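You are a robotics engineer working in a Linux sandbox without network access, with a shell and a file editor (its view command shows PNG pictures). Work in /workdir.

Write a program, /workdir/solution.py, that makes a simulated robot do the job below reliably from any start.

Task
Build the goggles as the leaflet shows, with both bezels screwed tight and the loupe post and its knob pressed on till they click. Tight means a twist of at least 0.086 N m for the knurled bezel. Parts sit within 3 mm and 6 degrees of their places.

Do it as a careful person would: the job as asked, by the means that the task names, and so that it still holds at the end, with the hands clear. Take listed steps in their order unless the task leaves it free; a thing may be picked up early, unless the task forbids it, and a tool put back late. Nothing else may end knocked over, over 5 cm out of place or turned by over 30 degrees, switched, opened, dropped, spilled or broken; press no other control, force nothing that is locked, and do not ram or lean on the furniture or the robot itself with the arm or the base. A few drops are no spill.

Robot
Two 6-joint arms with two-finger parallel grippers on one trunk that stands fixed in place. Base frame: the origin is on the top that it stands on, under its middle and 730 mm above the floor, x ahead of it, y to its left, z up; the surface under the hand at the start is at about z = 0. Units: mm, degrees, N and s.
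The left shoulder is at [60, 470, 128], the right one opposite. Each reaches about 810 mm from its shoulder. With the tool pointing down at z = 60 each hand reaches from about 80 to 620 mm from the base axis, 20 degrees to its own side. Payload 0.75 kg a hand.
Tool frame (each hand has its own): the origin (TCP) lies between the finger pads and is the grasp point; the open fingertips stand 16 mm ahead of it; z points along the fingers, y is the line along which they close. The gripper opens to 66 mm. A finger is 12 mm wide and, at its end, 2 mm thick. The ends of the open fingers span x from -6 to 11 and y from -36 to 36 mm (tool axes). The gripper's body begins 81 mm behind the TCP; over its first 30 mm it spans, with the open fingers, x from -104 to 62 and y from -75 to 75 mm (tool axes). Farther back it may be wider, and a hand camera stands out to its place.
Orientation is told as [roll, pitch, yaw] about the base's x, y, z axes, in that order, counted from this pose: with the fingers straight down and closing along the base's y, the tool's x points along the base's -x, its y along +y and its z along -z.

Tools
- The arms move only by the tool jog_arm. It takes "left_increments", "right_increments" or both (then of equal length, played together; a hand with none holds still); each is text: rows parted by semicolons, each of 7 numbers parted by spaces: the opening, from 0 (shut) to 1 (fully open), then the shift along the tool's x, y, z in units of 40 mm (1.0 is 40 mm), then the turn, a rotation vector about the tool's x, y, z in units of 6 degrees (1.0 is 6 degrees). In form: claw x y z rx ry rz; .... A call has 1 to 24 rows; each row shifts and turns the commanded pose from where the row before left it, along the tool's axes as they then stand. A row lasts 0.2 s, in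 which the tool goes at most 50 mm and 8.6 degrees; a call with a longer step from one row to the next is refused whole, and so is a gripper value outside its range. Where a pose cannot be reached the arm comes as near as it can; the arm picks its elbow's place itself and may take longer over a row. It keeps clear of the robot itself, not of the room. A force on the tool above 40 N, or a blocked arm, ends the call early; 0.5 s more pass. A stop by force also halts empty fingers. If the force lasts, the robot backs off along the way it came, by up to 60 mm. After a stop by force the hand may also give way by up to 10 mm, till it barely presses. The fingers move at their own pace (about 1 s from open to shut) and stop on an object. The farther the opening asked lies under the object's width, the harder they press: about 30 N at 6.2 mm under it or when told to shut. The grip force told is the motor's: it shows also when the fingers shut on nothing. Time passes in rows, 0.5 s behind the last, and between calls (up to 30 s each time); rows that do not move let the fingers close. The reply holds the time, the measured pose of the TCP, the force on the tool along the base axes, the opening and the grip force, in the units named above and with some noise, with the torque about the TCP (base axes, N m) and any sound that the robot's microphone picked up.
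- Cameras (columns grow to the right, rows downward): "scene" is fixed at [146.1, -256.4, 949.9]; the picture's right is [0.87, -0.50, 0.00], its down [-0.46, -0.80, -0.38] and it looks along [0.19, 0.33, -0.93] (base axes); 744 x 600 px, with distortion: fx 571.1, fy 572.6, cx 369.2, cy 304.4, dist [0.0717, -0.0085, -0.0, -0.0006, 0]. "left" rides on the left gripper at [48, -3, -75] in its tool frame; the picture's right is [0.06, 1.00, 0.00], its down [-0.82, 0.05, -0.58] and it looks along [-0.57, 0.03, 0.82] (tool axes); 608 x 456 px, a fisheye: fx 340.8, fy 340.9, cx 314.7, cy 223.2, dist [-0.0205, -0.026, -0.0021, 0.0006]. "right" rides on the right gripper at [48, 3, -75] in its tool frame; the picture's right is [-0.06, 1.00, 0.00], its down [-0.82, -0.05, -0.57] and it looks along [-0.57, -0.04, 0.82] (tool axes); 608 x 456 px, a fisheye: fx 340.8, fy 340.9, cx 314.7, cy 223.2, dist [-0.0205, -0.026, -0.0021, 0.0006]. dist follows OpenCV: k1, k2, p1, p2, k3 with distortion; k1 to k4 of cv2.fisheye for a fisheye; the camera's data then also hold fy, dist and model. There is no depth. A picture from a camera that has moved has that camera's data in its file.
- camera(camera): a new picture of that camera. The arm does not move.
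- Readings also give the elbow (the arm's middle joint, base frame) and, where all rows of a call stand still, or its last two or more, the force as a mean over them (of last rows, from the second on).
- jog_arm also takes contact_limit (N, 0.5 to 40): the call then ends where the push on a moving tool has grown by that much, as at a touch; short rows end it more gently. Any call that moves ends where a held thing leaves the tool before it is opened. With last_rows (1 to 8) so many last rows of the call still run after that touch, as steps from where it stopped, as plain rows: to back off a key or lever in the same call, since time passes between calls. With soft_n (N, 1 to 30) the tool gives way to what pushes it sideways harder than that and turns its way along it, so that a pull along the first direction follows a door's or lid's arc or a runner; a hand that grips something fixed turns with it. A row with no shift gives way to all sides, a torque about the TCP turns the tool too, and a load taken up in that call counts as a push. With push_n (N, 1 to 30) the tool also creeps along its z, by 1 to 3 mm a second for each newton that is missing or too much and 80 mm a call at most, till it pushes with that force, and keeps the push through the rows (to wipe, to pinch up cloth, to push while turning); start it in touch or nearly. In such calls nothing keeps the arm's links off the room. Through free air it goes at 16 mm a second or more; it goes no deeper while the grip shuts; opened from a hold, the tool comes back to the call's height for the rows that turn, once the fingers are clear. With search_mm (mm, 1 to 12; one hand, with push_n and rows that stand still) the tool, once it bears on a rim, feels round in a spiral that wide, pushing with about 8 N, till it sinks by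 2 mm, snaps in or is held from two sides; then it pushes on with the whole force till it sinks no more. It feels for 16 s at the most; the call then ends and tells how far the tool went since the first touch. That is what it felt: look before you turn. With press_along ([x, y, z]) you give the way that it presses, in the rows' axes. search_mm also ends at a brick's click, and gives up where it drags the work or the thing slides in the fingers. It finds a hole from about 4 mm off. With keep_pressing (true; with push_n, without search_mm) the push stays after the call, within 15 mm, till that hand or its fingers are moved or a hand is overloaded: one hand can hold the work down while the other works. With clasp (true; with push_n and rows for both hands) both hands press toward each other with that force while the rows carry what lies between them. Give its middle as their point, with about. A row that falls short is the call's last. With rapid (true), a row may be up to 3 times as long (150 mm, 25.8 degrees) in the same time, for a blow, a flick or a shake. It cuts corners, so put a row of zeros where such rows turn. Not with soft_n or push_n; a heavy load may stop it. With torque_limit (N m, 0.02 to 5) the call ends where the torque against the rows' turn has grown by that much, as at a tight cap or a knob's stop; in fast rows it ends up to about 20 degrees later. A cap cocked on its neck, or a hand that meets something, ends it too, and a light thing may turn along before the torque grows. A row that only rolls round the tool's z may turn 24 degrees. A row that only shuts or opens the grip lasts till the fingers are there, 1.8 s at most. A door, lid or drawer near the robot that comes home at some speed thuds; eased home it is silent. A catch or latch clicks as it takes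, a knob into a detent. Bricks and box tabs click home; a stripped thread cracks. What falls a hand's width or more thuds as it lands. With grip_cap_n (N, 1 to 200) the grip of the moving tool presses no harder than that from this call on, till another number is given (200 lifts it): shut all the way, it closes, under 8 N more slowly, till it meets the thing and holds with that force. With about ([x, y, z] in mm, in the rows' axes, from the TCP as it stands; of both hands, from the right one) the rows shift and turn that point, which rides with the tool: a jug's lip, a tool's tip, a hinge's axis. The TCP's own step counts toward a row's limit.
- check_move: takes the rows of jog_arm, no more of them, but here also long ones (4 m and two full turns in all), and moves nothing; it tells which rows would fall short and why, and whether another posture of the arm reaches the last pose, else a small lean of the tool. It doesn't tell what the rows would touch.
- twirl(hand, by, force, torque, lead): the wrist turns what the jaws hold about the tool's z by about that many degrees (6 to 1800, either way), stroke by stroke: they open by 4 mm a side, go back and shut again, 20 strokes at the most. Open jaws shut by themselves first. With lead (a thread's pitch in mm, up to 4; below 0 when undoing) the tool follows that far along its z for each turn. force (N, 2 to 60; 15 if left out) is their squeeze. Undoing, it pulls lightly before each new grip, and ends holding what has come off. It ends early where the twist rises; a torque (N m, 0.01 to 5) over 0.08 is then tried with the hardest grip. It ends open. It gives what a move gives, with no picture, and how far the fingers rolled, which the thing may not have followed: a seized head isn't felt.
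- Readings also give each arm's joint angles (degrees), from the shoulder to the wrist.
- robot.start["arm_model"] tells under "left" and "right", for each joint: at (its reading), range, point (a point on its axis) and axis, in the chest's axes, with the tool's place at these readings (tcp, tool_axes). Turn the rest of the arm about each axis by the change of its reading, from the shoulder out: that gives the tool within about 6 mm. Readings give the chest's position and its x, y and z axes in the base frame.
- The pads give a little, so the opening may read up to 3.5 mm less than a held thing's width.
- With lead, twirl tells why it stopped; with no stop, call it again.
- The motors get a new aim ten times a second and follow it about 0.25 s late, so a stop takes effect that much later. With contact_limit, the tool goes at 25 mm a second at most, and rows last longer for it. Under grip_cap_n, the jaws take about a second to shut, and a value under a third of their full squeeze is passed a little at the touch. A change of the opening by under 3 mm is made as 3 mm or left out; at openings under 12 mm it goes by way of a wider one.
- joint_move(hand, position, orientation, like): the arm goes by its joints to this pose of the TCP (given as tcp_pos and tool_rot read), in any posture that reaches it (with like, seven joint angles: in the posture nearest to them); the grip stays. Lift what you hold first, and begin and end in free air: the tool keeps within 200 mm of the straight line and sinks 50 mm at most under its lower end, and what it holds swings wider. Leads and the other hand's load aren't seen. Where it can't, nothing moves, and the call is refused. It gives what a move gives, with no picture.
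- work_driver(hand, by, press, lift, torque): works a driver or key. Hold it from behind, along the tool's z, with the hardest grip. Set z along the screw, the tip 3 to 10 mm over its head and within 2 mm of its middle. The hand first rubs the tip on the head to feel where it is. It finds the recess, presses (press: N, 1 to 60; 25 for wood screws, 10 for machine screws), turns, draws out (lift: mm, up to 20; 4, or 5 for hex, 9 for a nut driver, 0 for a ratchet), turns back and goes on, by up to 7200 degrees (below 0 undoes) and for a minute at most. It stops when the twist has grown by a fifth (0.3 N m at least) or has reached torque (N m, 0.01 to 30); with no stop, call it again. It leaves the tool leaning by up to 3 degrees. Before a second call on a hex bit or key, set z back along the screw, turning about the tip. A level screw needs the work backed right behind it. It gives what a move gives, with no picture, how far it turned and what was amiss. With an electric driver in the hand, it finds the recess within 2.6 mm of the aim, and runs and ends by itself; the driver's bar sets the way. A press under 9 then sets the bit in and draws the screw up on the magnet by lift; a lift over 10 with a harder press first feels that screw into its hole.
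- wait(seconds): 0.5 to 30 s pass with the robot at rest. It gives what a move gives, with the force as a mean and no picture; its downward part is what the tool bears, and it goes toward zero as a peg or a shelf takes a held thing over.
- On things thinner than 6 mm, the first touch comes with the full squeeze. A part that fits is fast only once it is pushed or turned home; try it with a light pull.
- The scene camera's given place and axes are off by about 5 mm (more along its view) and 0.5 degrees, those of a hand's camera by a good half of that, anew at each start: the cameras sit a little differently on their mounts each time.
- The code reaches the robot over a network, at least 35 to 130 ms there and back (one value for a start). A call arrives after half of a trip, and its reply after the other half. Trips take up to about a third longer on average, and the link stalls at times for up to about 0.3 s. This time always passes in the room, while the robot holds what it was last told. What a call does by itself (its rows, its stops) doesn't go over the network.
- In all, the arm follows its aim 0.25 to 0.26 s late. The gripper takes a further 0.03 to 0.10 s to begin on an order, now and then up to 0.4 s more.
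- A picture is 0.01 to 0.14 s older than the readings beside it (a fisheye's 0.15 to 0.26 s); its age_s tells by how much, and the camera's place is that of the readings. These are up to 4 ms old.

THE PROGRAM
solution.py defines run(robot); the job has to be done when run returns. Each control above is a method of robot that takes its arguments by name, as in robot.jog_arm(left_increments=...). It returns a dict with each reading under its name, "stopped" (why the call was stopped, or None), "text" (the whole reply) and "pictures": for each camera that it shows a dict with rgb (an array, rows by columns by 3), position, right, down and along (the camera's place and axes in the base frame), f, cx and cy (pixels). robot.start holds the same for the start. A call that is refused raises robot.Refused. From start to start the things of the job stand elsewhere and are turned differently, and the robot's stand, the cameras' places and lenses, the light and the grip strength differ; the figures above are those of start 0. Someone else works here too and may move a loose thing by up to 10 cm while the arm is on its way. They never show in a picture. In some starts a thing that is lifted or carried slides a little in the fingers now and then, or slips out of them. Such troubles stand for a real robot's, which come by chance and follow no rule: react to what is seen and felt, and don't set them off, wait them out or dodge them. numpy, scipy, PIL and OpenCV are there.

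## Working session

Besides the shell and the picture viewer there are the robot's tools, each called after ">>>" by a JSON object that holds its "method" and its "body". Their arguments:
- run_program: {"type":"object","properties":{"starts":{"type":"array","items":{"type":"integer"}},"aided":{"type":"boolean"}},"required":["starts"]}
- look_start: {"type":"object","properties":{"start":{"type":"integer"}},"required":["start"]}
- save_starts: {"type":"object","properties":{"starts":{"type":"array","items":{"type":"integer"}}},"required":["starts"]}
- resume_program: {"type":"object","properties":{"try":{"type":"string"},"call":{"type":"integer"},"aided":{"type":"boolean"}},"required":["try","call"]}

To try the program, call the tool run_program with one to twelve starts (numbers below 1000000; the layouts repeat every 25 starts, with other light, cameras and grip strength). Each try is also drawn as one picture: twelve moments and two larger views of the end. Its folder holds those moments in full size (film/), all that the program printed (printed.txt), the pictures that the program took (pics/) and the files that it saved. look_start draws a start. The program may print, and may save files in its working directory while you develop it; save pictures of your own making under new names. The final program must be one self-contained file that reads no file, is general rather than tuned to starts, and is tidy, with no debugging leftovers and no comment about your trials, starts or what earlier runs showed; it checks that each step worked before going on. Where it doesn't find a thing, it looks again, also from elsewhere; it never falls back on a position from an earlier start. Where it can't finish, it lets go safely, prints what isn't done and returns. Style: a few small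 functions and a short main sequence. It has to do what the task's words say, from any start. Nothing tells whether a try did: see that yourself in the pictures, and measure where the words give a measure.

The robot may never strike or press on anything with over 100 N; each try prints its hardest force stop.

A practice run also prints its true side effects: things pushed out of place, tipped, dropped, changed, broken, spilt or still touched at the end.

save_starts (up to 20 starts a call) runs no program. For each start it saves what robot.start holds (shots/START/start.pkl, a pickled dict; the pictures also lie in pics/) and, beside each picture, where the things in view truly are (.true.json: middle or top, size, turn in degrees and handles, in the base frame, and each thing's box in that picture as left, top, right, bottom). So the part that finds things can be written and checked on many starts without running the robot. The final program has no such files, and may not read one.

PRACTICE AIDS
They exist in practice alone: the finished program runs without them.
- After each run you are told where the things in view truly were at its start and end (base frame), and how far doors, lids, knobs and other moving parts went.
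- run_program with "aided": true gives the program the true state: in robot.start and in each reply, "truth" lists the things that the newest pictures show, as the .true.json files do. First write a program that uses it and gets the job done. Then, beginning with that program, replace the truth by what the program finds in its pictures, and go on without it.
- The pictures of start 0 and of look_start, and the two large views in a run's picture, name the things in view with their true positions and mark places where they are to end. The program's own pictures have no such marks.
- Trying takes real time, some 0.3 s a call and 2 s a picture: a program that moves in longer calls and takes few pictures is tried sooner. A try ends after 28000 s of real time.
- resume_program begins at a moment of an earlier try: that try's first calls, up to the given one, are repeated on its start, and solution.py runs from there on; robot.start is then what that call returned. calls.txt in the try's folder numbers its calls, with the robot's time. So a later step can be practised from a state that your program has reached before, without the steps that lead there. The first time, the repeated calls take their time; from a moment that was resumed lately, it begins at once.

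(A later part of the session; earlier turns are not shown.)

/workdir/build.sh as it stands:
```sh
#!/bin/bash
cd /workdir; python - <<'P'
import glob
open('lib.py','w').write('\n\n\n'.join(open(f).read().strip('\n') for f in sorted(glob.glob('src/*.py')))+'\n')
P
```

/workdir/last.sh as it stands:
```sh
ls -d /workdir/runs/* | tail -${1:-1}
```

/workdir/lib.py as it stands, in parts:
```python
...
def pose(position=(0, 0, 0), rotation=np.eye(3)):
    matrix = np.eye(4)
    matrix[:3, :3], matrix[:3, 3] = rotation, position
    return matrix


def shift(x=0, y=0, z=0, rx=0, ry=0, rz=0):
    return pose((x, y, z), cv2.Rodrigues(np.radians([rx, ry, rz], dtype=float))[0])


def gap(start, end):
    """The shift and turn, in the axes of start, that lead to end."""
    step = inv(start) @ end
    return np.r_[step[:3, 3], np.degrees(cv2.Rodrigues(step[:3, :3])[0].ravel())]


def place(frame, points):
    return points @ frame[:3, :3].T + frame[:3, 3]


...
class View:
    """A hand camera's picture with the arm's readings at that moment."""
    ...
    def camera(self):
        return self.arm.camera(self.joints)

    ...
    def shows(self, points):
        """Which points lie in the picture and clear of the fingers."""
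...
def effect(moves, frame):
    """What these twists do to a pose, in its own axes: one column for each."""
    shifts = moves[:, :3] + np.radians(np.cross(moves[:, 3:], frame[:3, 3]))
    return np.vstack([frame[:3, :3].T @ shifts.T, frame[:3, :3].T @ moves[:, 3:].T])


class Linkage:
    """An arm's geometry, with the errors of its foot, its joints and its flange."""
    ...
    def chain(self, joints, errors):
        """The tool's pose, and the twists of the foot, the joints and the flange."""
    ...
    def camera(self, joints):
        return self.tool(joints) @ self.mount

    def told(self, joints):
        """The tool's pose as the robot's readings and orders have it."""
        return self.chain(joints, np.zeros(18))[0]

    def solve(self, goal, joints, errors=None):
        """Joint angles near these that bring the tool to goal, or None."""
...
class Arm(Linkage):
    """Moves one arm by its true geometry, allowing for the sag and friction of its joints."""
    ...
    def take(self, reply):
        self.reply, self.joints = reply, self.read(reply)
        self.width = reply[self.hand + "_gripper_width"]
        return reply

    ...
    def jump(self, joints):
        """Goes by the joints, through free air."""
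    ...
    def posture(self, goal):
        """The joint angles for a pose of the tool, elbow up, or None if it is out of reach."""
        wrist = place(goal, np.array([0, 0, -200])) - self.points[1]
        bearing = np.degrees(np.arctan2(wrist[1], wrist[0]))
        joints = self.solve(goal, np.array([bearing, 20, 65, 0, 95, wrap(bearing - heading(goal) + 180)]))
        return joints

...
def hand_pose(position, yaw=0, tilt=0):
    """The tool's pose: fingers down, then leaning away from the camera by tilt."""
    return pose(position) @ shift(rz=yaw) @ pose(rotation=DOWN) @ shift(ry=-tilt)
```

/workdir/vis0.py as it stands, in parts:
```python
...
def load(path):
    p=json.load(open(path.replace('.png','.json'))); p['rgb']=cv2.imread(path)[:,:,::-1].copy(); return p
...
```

```bash
cd /workdir; chmod +x last.sh; cat $(./last.sh)/log.txt | sed 's/  */ /g' | cut -c1-150
```

```text
goal (347, -27, 120) [57.06 37.02 55.28 0.02 87.74 27.01] [ 0. -0.04 -3.75 0. 3.79 0. ]
 A [-0.2 2.2 -4. ] dq [ 0.2 0.69 -0.45 -0.13 -0.06 0.1 ] lag [ 0.05 0.84 -0.2 -0.23 0.04 0. ]
 A [-1.5 -1.7 4. ] dq [ 0.07 -0.81 0.65 -0.09 -0.02 0.07] lag [ 0.12 0.03 0.46 -0.32 0.02 0.08]
 A [-0.2 -1.8 0.5] dq [-0.09 -0.44 0.67 -0. -0.24 -0.09] lag [ 0.03 -0.41 1.13 -0.32 -0.22 -0.01]
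 A [-0.4 0.8 -2.2] dq [ 0.02 0.27 -0.06 0.18 -0.08 -0.19] lag [ 0.09 0.08 0.73 -0.14 -0.18 -0.16]
 A [ 2. -0.7 0.2] dq [-0.26 0.3 -0.57 0.09 0.45 0.04] lag [-0.18 0.25 0.19 -0.14 0.31 -0.02]
 A [-1.7 -0. -1.5] dq [ 0.09 0.1 0.11 0.18 0.15 -0.02] lag [ 0.04 0.2 0.58 -0.01 0.23 -0.06]
 B [ 0.2 -0. -3.4] dq [ 0.12 0.03 0.6 -0.36 -0.67 -0.06]
 B [ 0.7 0.4 -4. ] dq [ 0.08 0.08 0.63 -0.31 -0.88 -0.1 ]
 B [ 0.9 0.3 -5.1] dq [ 0.09 0.35 0.36 -0.4 -0.62 -0.09]
 B [-1.3 -0.5 -5.1] dq [ 0.07 0.26 0.51 0.05 -0.24 -0.03]
 B [ 0.8 0.7 -6.2] dq [ 0.09 0.4 0.48 -0.31 -0.84 -0.1 ]
 B [-0.2 -0. -5.2] dq [ 0.07 0.41 0.27 -0.13 -0.28 -0.03]
 S [-0.1 -0. -1.7] dq [-0.01 0.09 0.16 0.05 -0.17 -0.01]
 S [-0.5 -0.8 -5.8] dq [-0. 0.68 -0.08 0.01 0.3 -0.01]
 S [ 0.1 0.1 -5.2] dq [ 0.01 0.68 -0.2 -0.04 0.1 0.01]
goal (325, 11, 115) [61.14 43.39 44.79 0.04 91.84 61.09] [ 0. 0.5 -4.74 0. 4.25 0. ]
 A [-0.5 -0.2 -1.5] dq [ 0.05 -0.05 0.38 -0.05 -0.24 -0.25] lag [-0.1 2. 0.63 -0.15 -0.14 -0.35]
 A [-0.2 1.3 2.6] dq [ 0.1 0.23 -0.92 -0.04 0.55 0.4 ] lag [ 0. 2.23 -0.28 -0.19 0.41 0.05]
 A [-0.1 0.8 -1.2] dq [-0.01 0.59 -0.86 0.16 0.59 -0.4 ] lag [-0.01 2.82 -1.14 -0.02 1. -0.36]
 A [-1.2 -0.5 -1.9] dq [ 0.07 -0.46 1.2 0.05 -0.83 0.17] lag [ 0.06 2.07 0.49 -0.06 -0.13 0.01]
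 A [-1.8 0.6 -0.8] dq [ 0.21 -0.02 0.19 -0.05 -0.08 0.21] lag [ 0.24 2.27 0.08 -0.13 0.2 0.14]
 A [1. 0.6 0.7] dq [ 0.01 0.51 -1.06 -0.18 0.68 -0.2 ] lag [ 0.14 2.79 -1.08 -0.29 0.93 -0.17]
 B [0.5 0.1 0.3] dq [-0.01 0.06 -0.16 -0.09 0.06 0.09]
 B [0.1 0.9 4.5] dq [ 0.02 -0.02 -0.81 0.06 0.53 0.12]
 B [-0. 0.5 3.2] dq [-0.01 -0.02 -0.58 0.1 0.42 0.09]
 B [-1. -1.6 0.1] dq [-0. -0.21 0.37 0.03 0.2 0. ]
 B [-1.4 -0.9 -0.6] dq [ 0. -0.23 0.53 0.21 -0.07 0.01]
 B [ 0.8 -0.1 2.8] dq [-0.02 -0.24 -0.09 -0.17 0.01 -0.02]
 S [-0.8 -1. -4.7] dq [-0.02 0.01 0.89 0.12 -0.48 -0.12]
 S [-0.6 -0. 1.4] dq [ 0.04 0.07 -0.4 0.04 0.46 0.14]
 S [ 0.3 -0.4 0.9] dq [-0.07 -0.16 0.12 0.05 -0.05 -0.16]
goal (325, 89, 120) [64.6 46.11 40.68 0.12 75.26 -0.46] [ 0. 0.79 -5.32 -0. 4.53 0.01]
 A [-0.9 1.1 -2.8] dq [ 0.19 0.43 -0.31 -0.24 0.08 0.15] lag [ 0.04 2.48 -0.06 -0.34 0.18 0.05]
 A [-0.7 -1.4 0.4] dq [-0.03 -0.33 0.49 0.1 0.04 -0.34] lag [ 0.01 2.15 0.43 -0.24 0.21 -0.29]
 A [-1.5 0.4 -0.5] dq [ 0.06 -0.49 1.07 0.26 -0.88 0.08] lag [ 0.07 1.66 1.5 0.03 -0.67 -0.21]
 A [0.9 1.6 1.5] dq [ 0.03 0.62 -1.41 -0.15 0.7 0.16] lag [ 0.08 2.52 -0.45 -0.25 0.47 -0.09]
 A [-2. 1.9 0. ] dq [ 0.18 0.6 -1.16 0.21 0.76 -0.07] lag [ 0.24 2.82 -0.9 0.04 0.88 -0.24]
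 A [ 2. -1.5 0.6] dq [-0.23 0.08 -0.31 0.01 0.43 -0.03] lag [-0.08 2.6 -0.63 -0.06 0.93 -0.24]
 B [-0.2 0.5 0.2] dq [-0.19 -0.36 0.73 0.73 -0.76 0.1 ]
 B [-0.1 -0.8 -0.6] dq [-0.2 -0.55 1.17 0.56 -0.82 0.04]
 B [-0.2 -0.1 2. ] dq [-0.18 -0.66 0.94 0.63 -0.79 0.13]
 B [-0. -0.3 3. ] dq [-0.17 -0.67 0.78 0.52 -0.61 0.17]
 B [ 0.2 -0.5 -0.7] dq [-0.2 -0.77 1.67 0.53 -1.4 0.13]
 B [-0.2 1.9 6.7] dq [-0.19 -0.89 0.65 0.91 -1.06 0.14]
 S [-0.8 -1.5 -4.9] dq [ 0.01 0.02 0.77 -0. -0.19 0. ]
 S [-0.2 -0.4 -0.1] dq [ 0. 0.08 -0.17 -0. 0.29 0.01]
 S [ 0.3 0.4 -1. ] dq [-0.01 0.29 -0.36 0. 0.17 -0.01]
goal (350, -165, 110) [46.45 15.09 92.88 0. 72.08 6.4 ] [ 0. -1.06 -2.43 -0. 3.49 0. ]
 A [0.2 1.7 1.7] dq [ 0.19 0.16 -0.57 -0.1 0.43 -0.08] lag [ 0.04 0.31 -0.32 -0.2 0.53 -0.18]
 A [ 0.4 -0.8 -1.6] dq [-0.15 -0.09 0.46 0.08 -0.57 0.02] lag [-0.11 0.21 0.13 -0.12 -0.05 -0.16]
 A [-2.2 -1.2 0.1] dq [ 0.08 -0.19 0.25 0.05 0.33 0.07] lag [-0.03 0.03 0.39 -0.08 0.28 -0.09]
 A [-1. 0.5 -0.9] dq [0.13 0.12 0. 0.02 0.07 0.03] lag [ 0.06 0.24 0.27 -0.08 0.19 -0.1 ]
 A [ 1.5 -0.5 0.6] dq [-0.15 0.09 -0.26 -0.1 0.18 -0.12] lag [-0.15 0.27 0.01 -0.19 0.33 -0.23]
 A [ 1.1 -0.7 -0.2] dq [-0.22 -0.01 0.06 0.09 -0.16 -0.35] lag [-0.3 0.22 0.19 -0.05 0.09 -0.51]
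 B [-0.7 1.7 -2.8] dq [-0.01 0.26 0.17 0.52 -0.49 0.03]
 B [-0.7 -0.9 -3.4] dq [ 0.01 0.25 0.31 -0.05 -0.15 0.33]
 B [-0.6 -0.7 -3.4] dq [ 0.02 0.23 0.34 -0.07 -0.26 0.15]
 B [-0.1 0.1 -3.4] dq [ 0.01 0.26 0.29 0.01 -0.46 0.11]
 B [ 0.4 1.6 -3.5] dq [ 0.08 0.27 0.3 0.07 -0.88 0.06]
 B [-0.3 0.1 -3.6] dq [ 0.18 0.21 0.41 -0.31 -0.59 0.58]
 S [-0.9 -0.6 -2.1] dq [ 0. 0.25 0.06 0.06 0.19 -0.02]
 S [-0.5 -0.3 -4. ] dq [ 0.03 0.59 -0.06 -0.01 0.18 0.03]
 S [-0.1 0.2 -3. ] dq [ 0.01 0.45 -0.06 0.05 0.01 -0.01]
goal (335, -35, 125) [ 57.68 33.5 60.45 0.04 86.03 117.64] [ 0. -0.19 -3.5 -0. 3.69 0. ]
 A [-1.3 1.7 -1.1] dq [ 0.33 0.32 -0.35 -0.27 0.16 0.04] lag [ 0.18 0.47 -0.1 -0.37 0.26 -0.06]
 A [-0.9 1. 1. ] dq [ 0.04 0.15 -0.44 0.27 0.38 0.02] lag [ 0.22 0.62 -0.54 -0.1 0.64 -0.03]
 A [-0.2 -2.3 -2.6] dq [-0.07 -0.49 1.34 -0.14 -0.89 0.24] lag [ 0.15 0.13 0.8 -0.23 -0.25 0.21]
 A [-0.2 -1.5 -1.9] dq [ 0.03 -0.18 0.68 -0.27 -0.36 0.05] lag [ 0.22 0.19 0.81 -0.43 -0.16 0.14]
 A [-0.1 -1.3 1.4] dq [-0.08 -0.42 0.46 0.04 -0.17 -0.19] lag [ 0.11 -0.14 0.93 -0.25 -0.15 -0.07]
 A [1.3 1.1 0.3] dq [-0.11 0.43 -0.81 0.14 0.41 0.08] lag [ 0.05 0.51 -0.11 -0.14 0.35 0.1 ]
 B [-0.7 0.2 -3.2] dq [-0.12 0.46 -0.17 0.5 0.24 0.05]
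 B [ 0.9 -0.7 -4.7] dq [-0.11 0.56 -0.06 -0.03 0.08 0.09]
 B [-1. -0.5 -5.5] dq [-0.13 0.51 0.18 0.51 0.06 0.03]
 B [ 0.9 0.5 -2.9] dq [-0.11 0.5 -0.31 0.14 0.07 0.08]
 B [ 0.6 0.3 -3.2] dq [-0.11 0.5 -0.25 0.19 0.1 0.08]
 B [-1.1 -0.6 -3.6] dq [-0.11 0.56 -0.26 0.47 0.59 0.06]
 S [-0.1 -0.4 -2.9] dq [-0.02 0.34 -0.04 0.01 0.14 -0.02]
 S [ 0.3 0.3 -4.1] dq [-0.01 0.38 0.13 0. -0.29 -0.01]
 S [-0.3 0. -5.6] dq [ 0. 0.75 -0.21 0.06 0.22 0.01]
goal (240, -200, 110) [ 56.33 -1.88 115.5 -0.03 66.42 -33.7 ] [-0. -1.42 -2.46 0. 3.88 -0. ]
 A [ 0.9 -0.4 1.7] dq [-0.02 0.02 -0.38 -0.27 0.55 -0.01] lag [-0.17 0.17 -0.13 -0.37 0.65 -0.11]
 A [-0.8 1.2 -1.2] dq [ 0.03 -0.12 0.39 0.36 -0.77 -0.02] lag [-0.14 0.05 0.26 -0.01 -0.12 -0.13]
 A [ 0.7 -1.6 1.7] dq [-0.24 -0.16 -0.16 -0.03 0.55 -0.23] lag [-0.38 -0.11 0.1 -0.04 0.42 -0.36]
 A [-1. 0.8 0.5] dq [ 0.24 -0.1 0.02 -0.03 -0.05 -0.05] lag [-0.02 -0.13 0.2 -0.05 0.1 -0.29]
 A [ 1.2 -1.1 -2.2] dq [-0.1 0.08 0.37 -0.33 -0.53 0.14] lag [-0.23 -0. 0.56 -0.37 -0.4 -0.13]
 A [ 0.8 0.8 -1.1] dq [-0.09 0.32 -0.14 0.09 -0.12 -0.13] lag [-0.27 0.27 0.23 -0.12 -0.26 -0.32]
 B [-1. -0.6 -1.8] dq [-0.02 0.47 -0.17 0.18 0.54 0.01]
 B [-0.2 0.3 -2.1] dq [-0.04 0.48 -0.13 0.18 0.12 -0.31]
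 B [ 0.4 0.2 -2.4] dq [-0.04 0.48 -0.07 -0. -0.05 -0.04]
 B [-0.6 -0.1 -2.5] dq [ 0.01 0.46 -0.03 0.12 0.12 0.06]
 B [-0.3 -0.1 -2.7] dq [0.02 0.48 0. 0.03 0.02 0.1 ]
 B [-0.5 -1.4 -2.8] dq [ 0.01 0.51 -0.02 -0.12 0.39 -0.04]
 S [ 0.1 -0. -0.8] dq [-0.03 0.16 -0.02 0.03 0. -0.04]
 S [ 0.1 0.2 -1.3] dq [-0.01 0.23 0. 0.03 -0.09 -0.02]
 S [-0.1 -0.2 -3.1] dq [ 0.01 0.57 -0.03 -0.03 0.04 0.03]
```

```bash
cd /workdir; cat > t.py <<'E'
from dev import *
R=pickle.load(open('runs/010_start2/R.pkl','rb'))
s=pickle.load(open('shots/2/start.pkl','rb'));a=Linkage(s,'right')
for tag,o,q,F,M in R[:45]:
    T,mv=a.chain(q,np.zeros(18));J=effect(mv[6:12],pose(T[:3,3]));tau=np.degrees(J[:3].T@F)/1000+J[3:].T@M
    E=a.told(o);g=gap(pose(E[:3,3]),pose(T[:3,3],T[:3,:3]@E[:3,:3].T))
    print(tag,'lag',q-o,'tau',tau,'cart',g)
E
python t.py | sed 's/  */ /g'; head -12 runs/010_start2/calls.txt
```

```text
A lag [ 0.05 0.84 -0.2 -0.23 0.04 0. ] tau [-0.22 -1.02 -0.92 -0.14 -0.26 -0. ] cart [ 0.56 0.18 -6.7 -0.7 0.17 0.05]
A lag [ 0.12 0.03 0.46 -0.32 0.02 0.08] tau [-0.03 -0.87 -0.46 -0.06 0.11 -0.01] cart [-0.91 -1.47 -2.67 -0.6 0. 0.05]
A lag [ 0.03 -0.41 1.13 -0.32 -0.22 -0.01] tau [-0.3 -0.63 -0.54 -0.18 -0.11 -0.01] cart [-1.12 -3.28 -2.16 -0.6 0. 0.05]
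A lag [ 0.09 0.08 0.73 -0.14 -0.18 -0.16] tau [ 0.31 -0.99 -0.82 0.08 -0.17 -0.03] cart [-1.41 -1.57 -4.61 -0.61 0.22 0.25]
A lag [-0.18 0.25 0.19 -0.14 0.31 -0.02] tau [ 0.16 -0.85 -0.51 0.04 0.03 0.03] cart [ 0.79 -2.66 -3.31 -0.7 0.29 -0.15]
A lag [ 0.04 0.2 0.58 -0.01 0.23 -0.06] tau [-0.09 -0.99 -0.74 -0.08 -0.1 -0.04] cart [-1.9 -2.31 -4.91 -0.85 0.55 0.1 ]
B lag [ 0.07 0.13 1.07 -0.14 -0.32 -0.11] tau [ 0.01 -0.18 0.35 -0.04 0.38 -0.01] cart [-1.7 -2.31 -6.83 -0.81 0.36 0.18]
B lag [ 0.03 0.17 1.11 -0.13 -0.56 -0.15] tau [ 0.35 -0.27 -0.04 0.09 0.04 0.01] cart [-1.06 -1.91 -7.42 -0.68 0.29 0.19]
B lag [ 0.04 0.45 0.84 -0.29 -0.44 -0.13] tau [-0.27 -0.68 0.17 -0.17 0.45 0.02] cart [-0.37 -1.73 -8.52 -0.87 0.22 0.19]
B lag [ 0.02 0.36 0.99 0.04 -0.21 -0.08] tau [ 0. 0.56 1.3 -0.05 0.86 -0.01] cart [-1.94 -2.32 -8.51 -0.94 0.66 0.1 ]
B lag [ 0.04 0.5 0.96 -0.15 -0.58 -0.14] tau [ 0.15 -0.35 -1.14 0.02 -0.95 -0.03] cart [-0.75 -1.47 -9.62 -0.83 0.35 0.19]
B lag [ 0.02 0.51 0.74 -0.03 -0.22 -0.07] tau [-0.08 0.51 1.29 -0.07 0.88 -0.03] cart [-1.19 -1.68 -8.61 -0.88 0.54 0.09]
S lag [ 0.01 0.1 0.9 0.01 -0.39 -0.08] tau [0.18 0.13 0.61 0.07 0.47 0.02] cart [-1.26 -1.63 -5.69 -0.51 0.35 0.09]
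S lag [ 0.01 0.28 0.82 0.02 -0.09 -0.09] tau [-0.39 0.69 1.76 -0.14 1.24 -0.01] cart [-1.7 -2.35 -6.87 -0.84 0.57 0.1 ]
S lag [ 0.02 0.46 0.62 -0.02 0.02 -0.08] tau [ 0.38 0.86 2.09 0.11 1.49 -0.02] cart [-1.53 -2.13 -7.44 -0.93 0.58 0.11]
A lag [-0.1 2. 0.63 -0.15 -0.14 -0.35] tau [-0.55 -1.12 -2.73 -0.23 -2.22 -0. ] cart [ 0.47 -2.15 -22.51 -2.26 1.06 0.24]
A lag [ 0. 2.23 -0.28 -0.19 0.41 0.05] tau [-0.17 -0.78 -2.3 -0.07 -2.02 -0. ] cart [ 0.3 -0.79 -19.92 -2.15 0.97 -0.06]
A lag [-0.01 2.82 -1.14 -0.02 1. -0.36] tau [ 0. -0.43 -2.21 -0.03 -2.09 -0.03] cart [ 0.16 -0.07 -21.08 -2.35 1.26 0.35]
A lag [ 0.06 2.07 0.49 -0.06 -0.13 0.01] tau [ 0.08 -0.57 -2.42 -0.02 -2.19 -0.05] cart [ -0.97 -0.93 -22.36 -2.15 1.12 0.05]
A lag [ 0.24 2.27 0.08 -0.13 0.2 0.14] tau [ 0.02 -0.07 -1.51 -0.03 -1.55 0.02] cart [ -2.15 -0.04 -22.23 -2.3 1.12 0.09]
A lag [ 0.14 2.79 -1.08 -0.29 0.93 -0.17] tau [ 0.32 -0.53 -2.22 0.03 -2.06 -0.02] cart [ -0.25 0.27 -21.14 -2.45 1.02 0.29]
B lag [ 0.13 2.34 -0.18 -0.36 0.01 0.12] tau [-0.1 -0.01 -1.7 -0.1 -1.91 0.01] cart [ 0.25 0.37 -21.5 -2.08 0.74 -0.02]
B lag [ 0.15 2.26 -0.83 -0.3 0.42 0.15] tau [-0.51 -0.2 -1.59 -0.23 -1.65 0.02] cart [ 0.2 1.24 -17.29 -1.76 0.64 -0.02]
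B lag [ 0.13 2.27 -0.59 -0.19 0.14 0.13] tau [ 0.17 -0.71 -2.1 0. -1.97 -0.02] cart [ 0.18 1.47 -18.57 -1.68 0.72 -0.01]
B lag [ 0.14 2.07 0.35 -0.2 -0.16 0.04] tau [ 0.12 1.4 0.54 -0.03 -0.3 0.02] cart [ -0.82 -0.28 -21.66 -2.08 0.92 0.09]
B lag [ 0.14 2.06 0.51 0. -0.06 0.05] tau [-0.03 0.62 -0.33 -0.06 -0.81 -0.05] cart [ -1.93 -0.7 -22.41 -2.2 1.22 0.09]
B lag [ 0.12 2.04 -0.11 -0.22 0.32 0.01] tau [ 0.53 0.08 -0.32 0.14 -0.46 -0.02] cart [ -0.71 -0.53 -19.05 -2.08 0.9 0.09]
S lag [ 0.1 1.55 0.78 -0.1 -0.17 -0.1 ] tau [-0.34 0.67 0.57 -0.19 0.16 -0.01] cart [ -1.53 -1.57 -18.94 -1.94 0.95 0.2 ]
S lag [ 0.14 1.12 0.38 -0.06 0.3 0.04] tau [0.45 0.87 1.4 0.16 0.93 0. ] cart [ -2.14 -1.59 -12.74 -1.6 0.81 0.1 ]
S lag [ 0.07 0.46 0.5 -0.02 0.25 -0.13] tau [ 0.01 0.92 2.14 -0.03 1.71 0.03] cart [-1.83 -1.96 -7.04 -1.07 0.57 0.2 ]
A lag [ 0.04 2.48 -0.06 -0.34 0.18 0.05] tau [ 0.5 -0.72 -2.29 0.12 -2.11 -0.04] cart [ 0.48 -0.56 -26.66 -2.49 0.82 -0.03]
A lag [ 0.01 2.15 0.43 -0.24 0.21 -0.29] tau [-0.13 -0.35 -2.22 -0.07 -2.23 -0.01] cart [ -0.17 -1.86 -26.24 -2.67 0.9 0.27]
A lag [ 0.07 1.66 1.5 0.03 -0.67 -0.21] tau [ 0.52 -0.07 -2.34 0.13 -2.47 -0.04] cart [ -1.67 -1.46 -26.8 -2.28 1.03 0.27]
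A lag [ 0.08 2.52 -0.45 -0.25 0.47 -0.09] tau [ 0.58 -0.63 -2.23 0.15 -2.15 0.01] cart [ -0.01 -0.03 -25.05 -2.42 0.84 0.14]
A lag [ 0.24 2.82 -0.9 0.04 0.88 -0.24] tau [-0.13 -0.48 -2.31 -0.08 -2.32 0.01] cart [ -2.47 1.05 -25.76 -2.55 1.16 0.47]
A lag [-0.08 2.6 -0.63 -0.06 0.93 -0.24] tau [-0.23 -1.49 -2.78 -0.08 -2.24 -0. ] cart [ 0.54 -1.39 -25.14 -2.68 1.13 0.14]
B lag [-0.04 2.15 0.41 -0.06 -0.11 -0.11] tau [ 0.49 -0.08 -1.65 0.14 -1.85 -0.01] cart [ 0.33 -0.87 -25.74 -2.25 0.97 0.05]
B lag [-0.05 1.97 0.86 -0.15 -0.25 -0.17] tau [ 0.37 0.52 -0.07 0.08 -0.43 -0.04] cart [ 0.29 -1.82 -26.44 -2.41 0.92 0.09]
B lag [-0.03 1.86 0.63 -0.14 -0.05 -0.07] tau [-0.61 -0.91 -1.98 -0.22 -1.66 -0.01] cart [ 0.12 -1.67 -24.04 -2.27 0.9 0.02]
B lag [-0.02 1.84 0.46 -0.22 0.16 -0.03] tau [ 0.08 1.16 0.34 -0.04 -0.29 -0.04] cart [ 0.18 -1.94 -23.09 -2.33 0.86 -0.01]
B lag [-0.05 1.74 1.35 -0.24 -0.57 -0.07] tau [-0.13 -0.91 -2.58 -0.08 -2.28 -0.01] cart [ 0.39 -2.35 -26.86 -2.39 0.86 -0.01]
B lag [-0.04 1.63 0.33 0.06 -0.15 -0.07] tau [ 0.28 0.31 -0.62 0.02 -0.91 -0.03] cart [ 0.13 -0.3 -19.56 -1.61 0.81 0.02]
S lag [-0.03 1.15 1.1 0.06 -0.34 -0.06] tau [ 0.09 -0.9 -1.73 0.04 -1.36 0. ] cart [ -0.73 -1.92 -19.05 -1.7 0.86 0.02]
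S lag [-0.03 0.73 0.93 0.06 -0.05 -0.05] tau [ 0.16 0.21 0.6 0.02 0.55 -0.02] cart [ -0.97 -2.4 -13.73 -1.43 0.73 0.02]
S lag [-0.04 0.51 0.57 0.06 0.12 -0.06] tau [-0.01 1.38 2.52 -0. 1.98 0.02] cart [-0.69 -2.03 -9.32 -1.07 0.55 0.02]
1 1.6 s joint_move
2 2.8 s joint_move
3 4.8 s jog_arm
4 6.7 s jog_arm
5 8.7 s jog_arm
6 10.7 s jog_arm
7 12.6 s jog_arm
8 14.6 s jog_arm
9 15.9 s jog_arm
10 17.3 s jog_arm
11 18.6 s jog_arm
12 20.0 s jog_arm
```

```bash
cd /workdir; cat > solution.py <<'E'
import sys; sys.path.insert(0,'/workdir')
from dev import *
def run(robot):
    log=open('log.txt','w')
    L,a=Arm(robot,'left'),Arm(robot,'right')
    L.jump(L.posture(hand_pose((250,380,250))))
    P=[335,-10,115]
    def rec(r):
        a.take(r);p=np.array(r['right_tcp_pos'])-P;return '(%.1f %.1f %.1f|%.2f)'%(*p,a.joints[2])
    jm=lambda dz=0:robot.joint_move(hand='right',position=[P[0],P[1],P[2]+dz],orientation=[0,0,30])
    jog=lambda *z:robot.jog_arm(right_increments=';'.join('1 0 0 %f 0 0 0'%(v/40) for v in z))
    def test(name,f,n=6):
        jm(40);jm();print(name,' '.join(rec(f()) for _ in range(n)),file=log,flush=True)
    test('wait',lambda:robot.wait(seconds=1))
    test('zero',lambda:jog(0))
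    test('jm same',lambda:jm())
    test('jm updown',lambda:(jm(40),jm())[1])
    test('jog 40 fast',lambda:jog(-20,-20,0,20,20))
    test('jog 40 slow',lambda:jog(-20,-20,0,*[4]*10))
    test('jog 40 ease',lambda:jog(-20,-20,0,12,10,7,5,3,1.5,1,.5))
    test('jog 40 two calls',lambda:(jog(-20,-20),jog(20,20))[1])
    test('jog40 + wait',lambda:(jog(-20,-20,0,20,20),robot.wait(seconds=2))[1])
    test('jog 5',lambda:jog(-5,0,5))
    test('jog 1 down',lambda:jog(1),12)
    test('jog40 + jm',lambda:(jog(-20,-20,0,20,20),jm())[1])
E
```

```text
(no output)
```

>>> {"method": "run_program", "body": {"starts": [2]}}

```text
start 2: the program ran to its end; ended at 165 s after 127 calls; force stops 0; side effects: none; picture: runs/011_start2/film.png
truly, at the start (base frame, mm): goggle frame middle [325.0, 50.0, 27.0], turned -90.0 degrees; green lens middle [350.0, -165.0, 21.0], turned -90.0 degrees; orange lens middle [415.0, 220.0, 21.0], turned -90.0 degrees; copper cog fret middle [415.0, -110.0, 21.0], turned -90.0 degrees; silver cross fret middle [350.0, 265.0, 21.0], turned -90.0 degrees; large loupe middle [455.0, 37.0, 15.0], turned -4.0 degrees; small loupe middle [479.0, -111.0, 15.0], turned -110.0 degrees; knurled bezel middle [275.0, 225.0, 15.0], turned -90.0 degrees; knurled bezel middle [241.0, -208.0, 15.0], turned -128.0 degrees; loupe post middle [440.0, -35.0, 40.0], turned -90.0 degrees; copper knob middle [485.0, -177.0, 17.0], turned -17.0 degrees; beige project board middle [370.0, 50.0, 10.0], turned -90.0 degrees; goggles leaflet middle [640.0, 50.0, 133.0], turned -90.0 degrees
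truly, at the end (base frame, mm): goggle frame middle [325.0, 50.0, 27.0], turned -90.0 degrees; green lens middle [350.0, -165.0, 21.0], turned -90.0 degrees; orange lens middle [415.0, 220.0, 21.0], turned -90.0 degrees; copper cog fret middle [415.0, -110.0, 21.0], turned -90.0 degrees; silver cross fret middle [350.0, 265.0, 21.0], turned -90.0 degrees; large loupe middle [455.0, 37.0, 15.0], turned -4.0 degrees; small loupe middle [479.0, -111.0, 15.0], turned -110.0 degrees; knurled bezel middle [275.0, 225.0, 15.0], turned -90.0 degrees; knurled bezel middle [241.0, -208.0, 15.0], turned -128.0 degrees; loupe post middle [440.0, -35.0, 40.0], turned -90.0 degrees; copper knob middle [485.0, -177.0, 17.0], turned -17.0 degrees; beige project board middle [370.0, 50.0, 10.0], turned -90.0 degrees; goggles leaflet middle [640.0, 50.0, 133.0], turned -90.0 degrees
```

```bash
cd /workdir; cat $(./last.sh)/log.txt
```

```text
wait (-0.5 -0.9 -9.3|51.84) (-0.6 -1.0 -9.5|51.95) (-0.7 -1.0 -9.6|51.99) (-0.7 -1.1 -9.8|52.07) (-0.7 -1.2 -9.9|52.13) (-0.8 -1.3 -10.1|52.23)
zero (-1.0 -1.5 -11.1|52.15) (-1.0 -1.5 -11.1|52.15) (-1.0 -1.6 -11.2|52.21) (-1.1 -1.6 -11.2|52.23) (-1.1 -1.6 -11.3|52.25) (-1.1 -1.7 -11.3|52.29)
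jm same (-0.7 -0.9 -9.7|51.96) (-0.7 -1.0 -9.8|52.02) (-0.8 -1.0 -9.9|52.07) (-0.8 -1.0 -10.0|52.08) (-0.8 -1.1 -10.1|52.15) (-0.8 -1.1 -10.2|52.16)
jm updown (-0.4 -0.5 -9.2|51.62) (-0.6 -0.5 -9.8|51.62) (-0.9 -1.3 -11.9|52.16) (-0.7 -0.7 -10.5|51.85) (-0.7 -1.0 -10.4|51.97) (-0.5 -1.0 -10.6|51.95)
jog 40 fast (-1.1 -1.7 -14.4|52.65) (-0.4 -0.6 -9.4|51.70) (-0.4 -0.7 -11.1|51.63) (-0.5 -1.2 -12.2|51.91) (-0.9 -1.7 -14.4|52.36) (-1.9 -2.9 -17.1|52.80)
jog 40 slow (-0.6 -1.0 -12.1|51.83) (-0.5 -1.2 -12.5|52.11) (-1.0 -1.7 -13.2|52.19) (-0.3 -2.5 -17.2|52.46) (-0.2 -1.8 -14.9|52.14) (0.5 -0.6 -11.1|51.43)
jog 40 ease (-0.1 -1.4 -13.4|51.85) (-1.8 -0.5 -12.5|51.84) (-1.2 -0.1 -16.1|51.85) (-1.4 -0.5 -16.2|51.94) (-1.5 -1.4 -17.1|52.27) (-2.1 -2.4 -19.2|52.81)
jog 40 two calls (-1.2 -2.1 -18.2|52.52) (-1.4 -2.3 -17.3|52.52) (-1.3 -2.7 -16.4|52.44) (-1.8 -3.1 -19.4|53.07) (-0.7 -1.3 -13.8|52.03) (0.0 -0.4 -11.5|51.54)
jog40 + wait (-1.0 -2.0 -16.8|52.75) (0.5 0.5 -9.0|51.14) (-0.5 -1.5 -11.6|51.79) (-1.0 -1.9 -13.6|52.19) (-0.5 -1.3 -13.3|52.14) (0.2 -0.3 -8.5|51.34)
jog 5 (-0.9 -1.9 -13.4|52.28) (-0.7 -2.0 -12.5|52.12) (-0.8 -2.1 -12.8|52.09) (-1.2 -2.4 -14.0|52.37) (-0.6 -1.6 -11.5|52.00) (-0.5 -1.5 -11.3|51.89)
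jog 1 down (-0.4 -1.0 -11.3|51.89) (-0.2 -0.9 -11.9|52.04) (-0.8 -1.8 -15.8|52.84) (-0.7 -1.8 -15.8|52.82) (-0.6 -1.4 -16.3|52.93) (-0.3 -1.3 -17.2|53.11) (-0.4 -1.3 -17.4|53.17) (-0.2 -1.0 -17.5|53.08) (-0.1 -0.7 -17.7|53.11) (-0.9 -2.1 -21.7|53.92) (-1.0 -2.3 -22.1|54.09) (-0.7 -1.2 -22.1|54.16)
jog40 + jm (-0.7 -1.5 -15.2|52.19) (-1.0 -2.1 -16.0|52.43) (-1.8 -2.9 -17.3|52.65) (-1.5 -2.6 -17.8|52.76) (-1.3 -2.5 -15.5|52.44) (-0.6 -0.6 -12.6|51.74)
```

```bash
cd /workdir; cat > solution.py <<'E'
import sys; sys.path.insert(0,'/workdir')
from dev import *
def run(robot):
    L,a=Arm(robot,'left'),Arm(robot,'right')
    L.jump(L.posture(hand_pose((250,380,250))))
    P=np.array([335,-10,125.]);R=[]
    jm=lambda dz=0:robot.joint_move(hand='right',position=[P[0],P[1],P[2]+dz],orientation=[0,0,59])
    jm(40);a.take(jm());C=[hand_pose(P,59)]
    def jog(*rows):
        r=robot.jog_arm(right_increments=';'.join('1 %f %f %f 0 0 0'%tuple(np.array(v)/40) for v in rows));a.take(r)
        C[0]=C[0]@shift(*np.sum(rows,0));R.append((C[0],a.told(a.joints),a.solve(C[0],a.joints),a.joints,r['right_contact_force'],r['right_moment'],r['clock']))
    for d,n in (((0,0,.4),45),((0,0,-.8),45),((0,0,.8),30),((.3,0,0),20),((-.3,0,0),25),((0,.3,0),20),((0,-.3,0),25)):
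        for _ in range(n): jog(d)
    for _ in range(15): jog((0,0,-20),(0,0,-20),(0,0,0),(0,0,20),(0,0,20))
    for _ in range(15): jog(*[(0,0,v) for v in (-14,0,26,0,-22,0,18,0,-14,0,10,0,-7,0,5,0,-3,0,1)])
    pickle.dump(R,open('R.pkl','wb'))
E
cat > plot.py <<'E'
import numpy as np,cv2
def plot(rows,path='/workdir/pics/m.png',W=1500,H=130):
    out=[]
    for name,*ys in rows:
        im=np.full((H,W,3),255,np.uint8);lo=min(np.min(y) for y in ys);hi=max(np.max(y) for y in ys)+1e-9
        for y,c in zip(ys,((200,0,0),(0,0,220),(0,150,0))):
            p=np.c_[np.linspace(5,W-5,len(y)),H-6-(np.array(y)-lo)/(hi-lo)*(H-12)].astype(np.int32);cv2.polylines(im,[p],False,c,1,cv2.LINE_AA)
            for q in p: cv2.circle(im,tuple(q.tolist()),2,c,-1)
        cv2.putText(im,'%s %.2f..%.2f'%(name,lo,hi),(5,14),0,.5,(0,0,0),1);im[-1]=0;out.append(im)
    cv2.imwrite(path,np.vstack(out))
E
```

```text
(no output)
```

>>> {"method": "run_program", "body": {"starts": [2]}}

```text
start 2: the program ran to its end; ended at 252 s after 243 calls; force stops 0; side effects: none; picture: runs/012_start2/film.png
truly, at the start (base frame, mm): goggle frame middle [325.0, 50.0, 27.0], turned -90.0 degrees; green lens middle [350.0, -165.0, 21.0], turned -90.0 degrees; orange lens middle [415.0, 220.0, 21.0], turned -90.0 degrees; copper cog fret middle [415.0, -110.0, 21.0], turned -90.0 degrees; silver cross fret middle [350.0, 265.0, 21.0], turned -90.0 degrees; large loupe middle [455.0, 37.0, 15.0], turned -4.0 degrees; small loupe middle [479.0, -111.0, 15.0], turned -110.0 degrees; knurled bezel middle [275.0, 225.0, 15.0], turned -90.0 degrees; knurled bezel middle [241.0, -208.0, 15.0], turned -128.0 degrees; loupe post middle [440.0, -35.0, 40.0], turned -90.0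 degrees; copper knob middle [485.0, -177.0, 17.0], turned -17.0 degrees; beige project board middle [370.0, 50.0, 10.0], turned -90.0 degrees; goggles leaflet middle [640.0, 50.0, 133.0], turned -90.0 degrees
truly, at the end (base frame, mm): goggle frame middle [325.0, 50.0, 27.0], turned -90.0 degrees; green lens middle [350.0, -165.0, 21.0], turned -90.0 degrees; orange lens middle [415.0, 220.0, 21.0], turned -90.0 degrees; copper cog fret middle [415.0, -110.0, 21.0], turned -90.0 degrees; silver cross fret middle [350.0, 265.0, 21.0], turned -90.0 degrees; large loupe middle [455.0, 37.0, 15.0], turned -4.0 degrees; small loupe middle [479.0, -111.0, 15.0], turned -110.0 degrees; knurled bezel middle [275.0, 225.0, 15.0], turned -90.0 degrees; knurled bezel middle [241.0, -208.0, 15.0], turned -128.0 degrees; loupe post middle [440.0, -35.0, 40.0], turned -90.0 degrees; copper knob middle [485.0, -177.0, 17.0], turned -17.0 degrees; beige project board middle [370.0, 50.0, 10.0], turned -90.0 degrees; goggles leaflet middle [640.0, 50.0, 133.0], turned -90.0 degrees
```

```bash
cd /workdir; cat > t.py <<'E'
from dev import *
from plot import plot
R=pickle.load(open(sorted(glob.glob('runs/*'))[-1]+'/R.pkl','rb'));C0=R[0][0]
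c=np.array([gap(C0,r[0]) for r in R]);m=np.array([gap(C0,r[1]) for r in R]);lag=np.array([r[3]-r[2] for r in R]);F=np.array([r[4] for r in R])
plot([('z',c[:,2],m[:,2]),('x rad',c[:,0],m[:,0]),('y tan',c[:,1],m[:,1]),('ry',m[:,4])]+[('lag%d'%j,lag[:,j]) for j in range(5)]+[('F',*F.T)],H=120)
E
python t.py
```

```text
(no output)
```

View /workdir/pics/m.png

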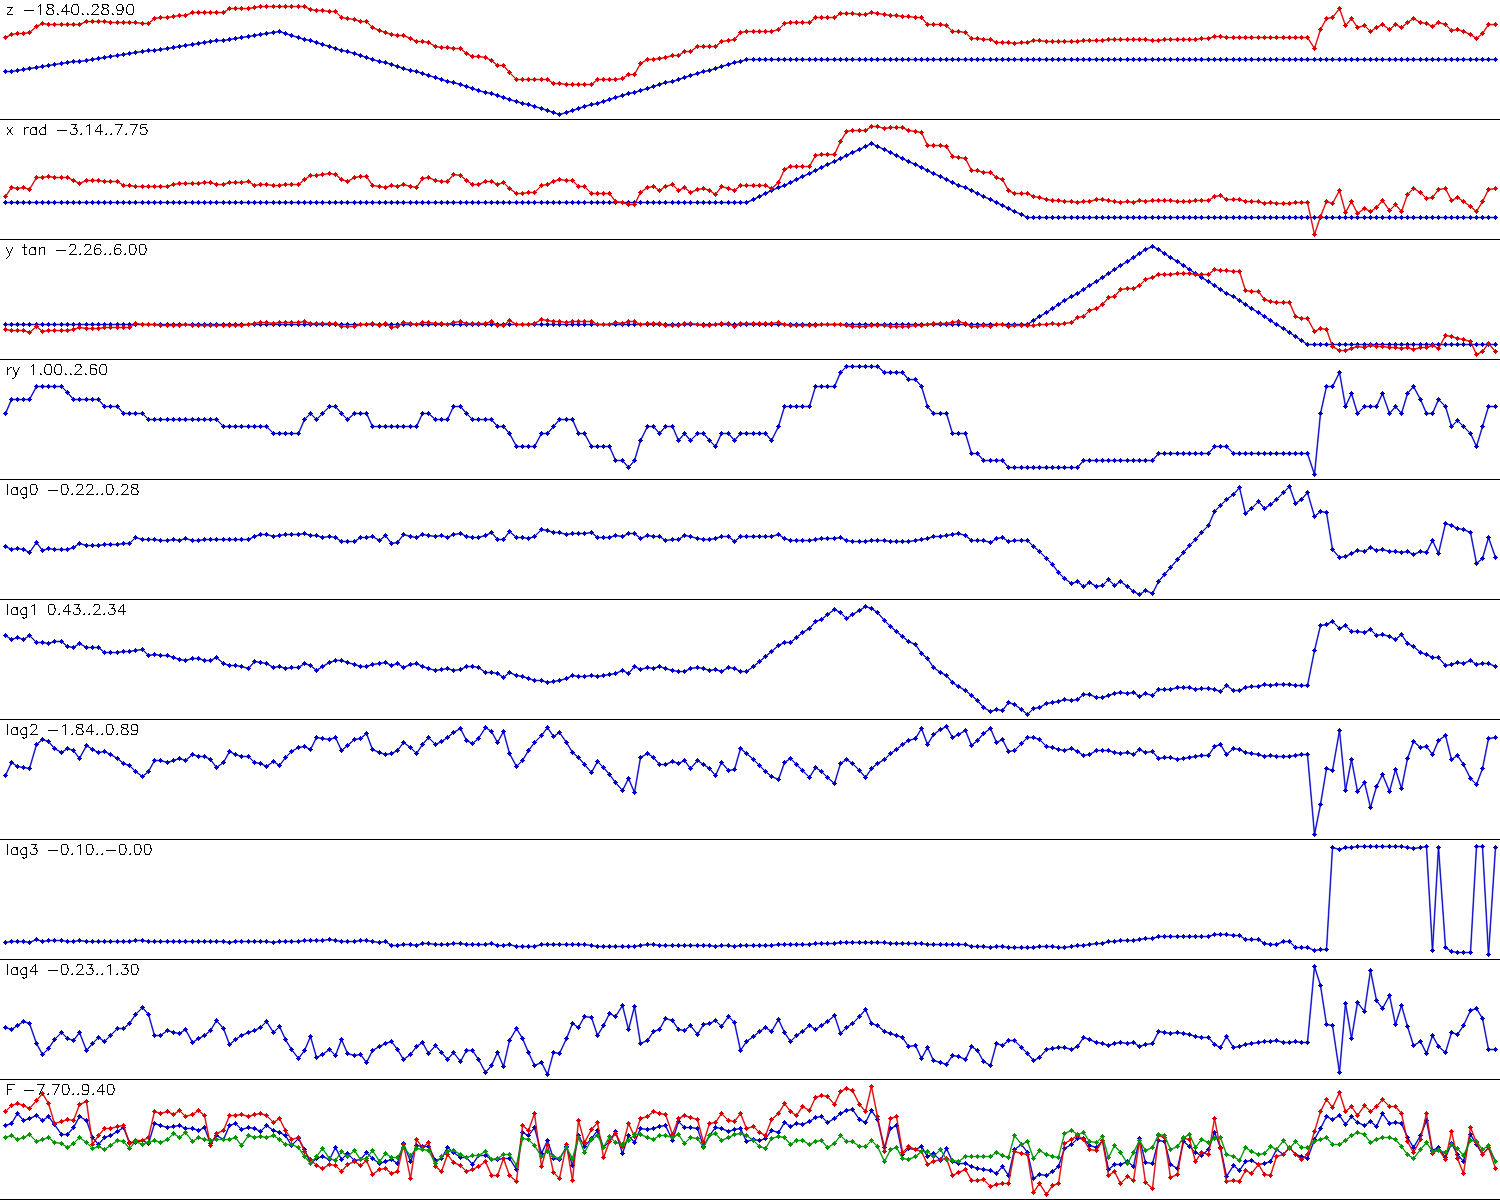

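```bash
cd /workdir; df -h . | tail -1; du -sh runs
cat > t.py <<'E'
from dev import *
s=pickle.load(open('shots/0/start.pkl','rb'))
class R: start=s
A={h:Arm(R,h) for h in('left','right')}
S=[(290,-10,190,10,0),(330,-50,170,85,0),(400,-60,210,45,0),(350,-60,230,-55,-5),(350,-190,230,0,-5),(260,-40,230,-100,-10),(150,-150,240,0,-15),(240,-60,220,140,0)]
xs=np.arange(560,20,-10.);ys=np.arange(460,-360,-10.);cnt=np.zeros((len(xs),len(ys)));best=cnt+999
ring=np.array([[25*np.cos(t),25*np.sin(t),0] for t in np.arange(8)*np.pi/4])
G=np.stack(np.broadcast_arrays(xs[:,None],ys[None],15.),-1)
for h,a in A.items():
    for x,y,z,yaw,t in S:
        if h=='left': y,yaw=100-y,-yaw
        q=a.posture(hand_pose((x,y,z),yaw,t));print(h,x,y,q)
        v=View(s['pictures'][h],a,q,66.);C=v.camera();ok=v.shows(place(inv(C),G[:,:,None]+ring)).mean(-1)>.8;d=norm(G-C[:3,3],axis=-1);ok&=d<430
        cnt+=ok;best=np.where(ok,np.minimum(best,d),best)
for x,c in list(zip(xs,cnt))[::2]: print('%3d'%x,''.join(str(int(min(k,9))) if k else '.' for k in c))
E
python t.py
```

```text
/dev/vda        252G  1.8G   80G   3% /
247M	runs
left 290 110 [57.42 13.42 79.67  0.03 86.94 47.38]
left 330 150 [ 49.85  12.1   85.38  -0.03  82.55 -35.19]
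left 400 160 [42.35 20.49 65.37 -0.01 94.18 -2.69]
left 350 160 [44.57 12.25 73.83  4.98 93.06 99.84]
left 350 290 [30.34 -0.65 90.57  2.55 94.42 30.39]
left 260 140 [  56.73   -1.14   91.59    4.     80.32 -203.66]
left 150 250 [ 57.2  -18.44 108.14  12.74  98.37  58.13]
left 240 160 [ 59.87  -0.22  91.82  -0.05  88.39 279.83]
right 290 -10 [63.44 34.27 46.63  0.04 99.13 53.4 ]
right 330 -50 [ 57.27  29.53  58.53  -0.02  91.99 -27.77]
right 400 -60 [ 50.34  45.09  22.94   0.01 112.02   5.3 ]
right 350 -60 [ 52.85  31.13  44.37   4.93 102.9  108.97]
right 350 -190 [42.33 11.15 75.37  3.43 97.21 42.61]
right 260 -40 [ 63.92  16.47  68.18   2.78  85.7  163.9 ]
right 150 -150 [66.12 -1.81 91.18 13.83 96.64 66.96]
right 240 -60 [ 66.32  17.93  67.33  -0.04  94.75 -73.73]
560 ...11112222223333333322114444655577767766666776777555644442222333333332222222211..
540 ....112222233333333334443445556667777776666677777766655544344433333333332222211...
520 .....1222333333333333555446556677777777666667777777766556445553333333333332221....
500 ......12333333333333335556666557777777766666777777775566665553333333333333321.....
480 .......222233333333333366656667778988876666678888766666656663333333333332222......
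460 ......11222222233333333465555667888888877677888888865555556433333333222222211.....
440 .....1111222222222233344455567777767798778778977677777555544433322222222221111....
420 ....122223222222222334555356677777778888999888877777776653555433222222222322221...
400 1..11123333444433333344455777888888999999999999988888877755444333333444433332221..
380 1112222444444444444344444557889999999999989999999999988755444443444444444444333311
360 1112224344444444444455545556899999999998999899999999998655545554444444444444533311
340 1111112344444554444455555567888999999999999999999999888765555554444565444444322211
320 1111122234444444455577777777889999999999999999999999988777777775555554444443332111
300 1111122224444444445577777777889999999999999999999999988777777775555554444433331111
280 1111122222333333333456666667899987899999999999998789998766666654444443333233221111
260 1....1111123333333345666777899987777657756577567777899987776666544443333221111....
240 .....1111111333233333555577788755554444554554444555578877755554444423331111111....
220 .....1111111123333333466655576555544333456543334455556766666654433333211111111....
200 .....1111111233333344445555565345444444446444444445446765555444433333321111111....
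180 ......11122223334444444444445333556666554445566666644464444444444443332222111.....
160 11111..122234444444444444434444455556666666666655555554434444444444444432221..1111
140 1111111134444444444444433345444566666676666676666665444543334444444444444431111111
120 1111112223344444444443333223333566666777666777666665333322333344444444443322211111
100 1111112222333444443333332221333466667777767777766664333122233333344444333222211111
 80 1111122222233334333333322211113356677777787777765542211112223333333433332222221111
 60 1111222222222222223332222111111356777777777666666542111111222233322222222222111111
 40 11111222222222211111............2466777777766665542............1111122222221111111
```

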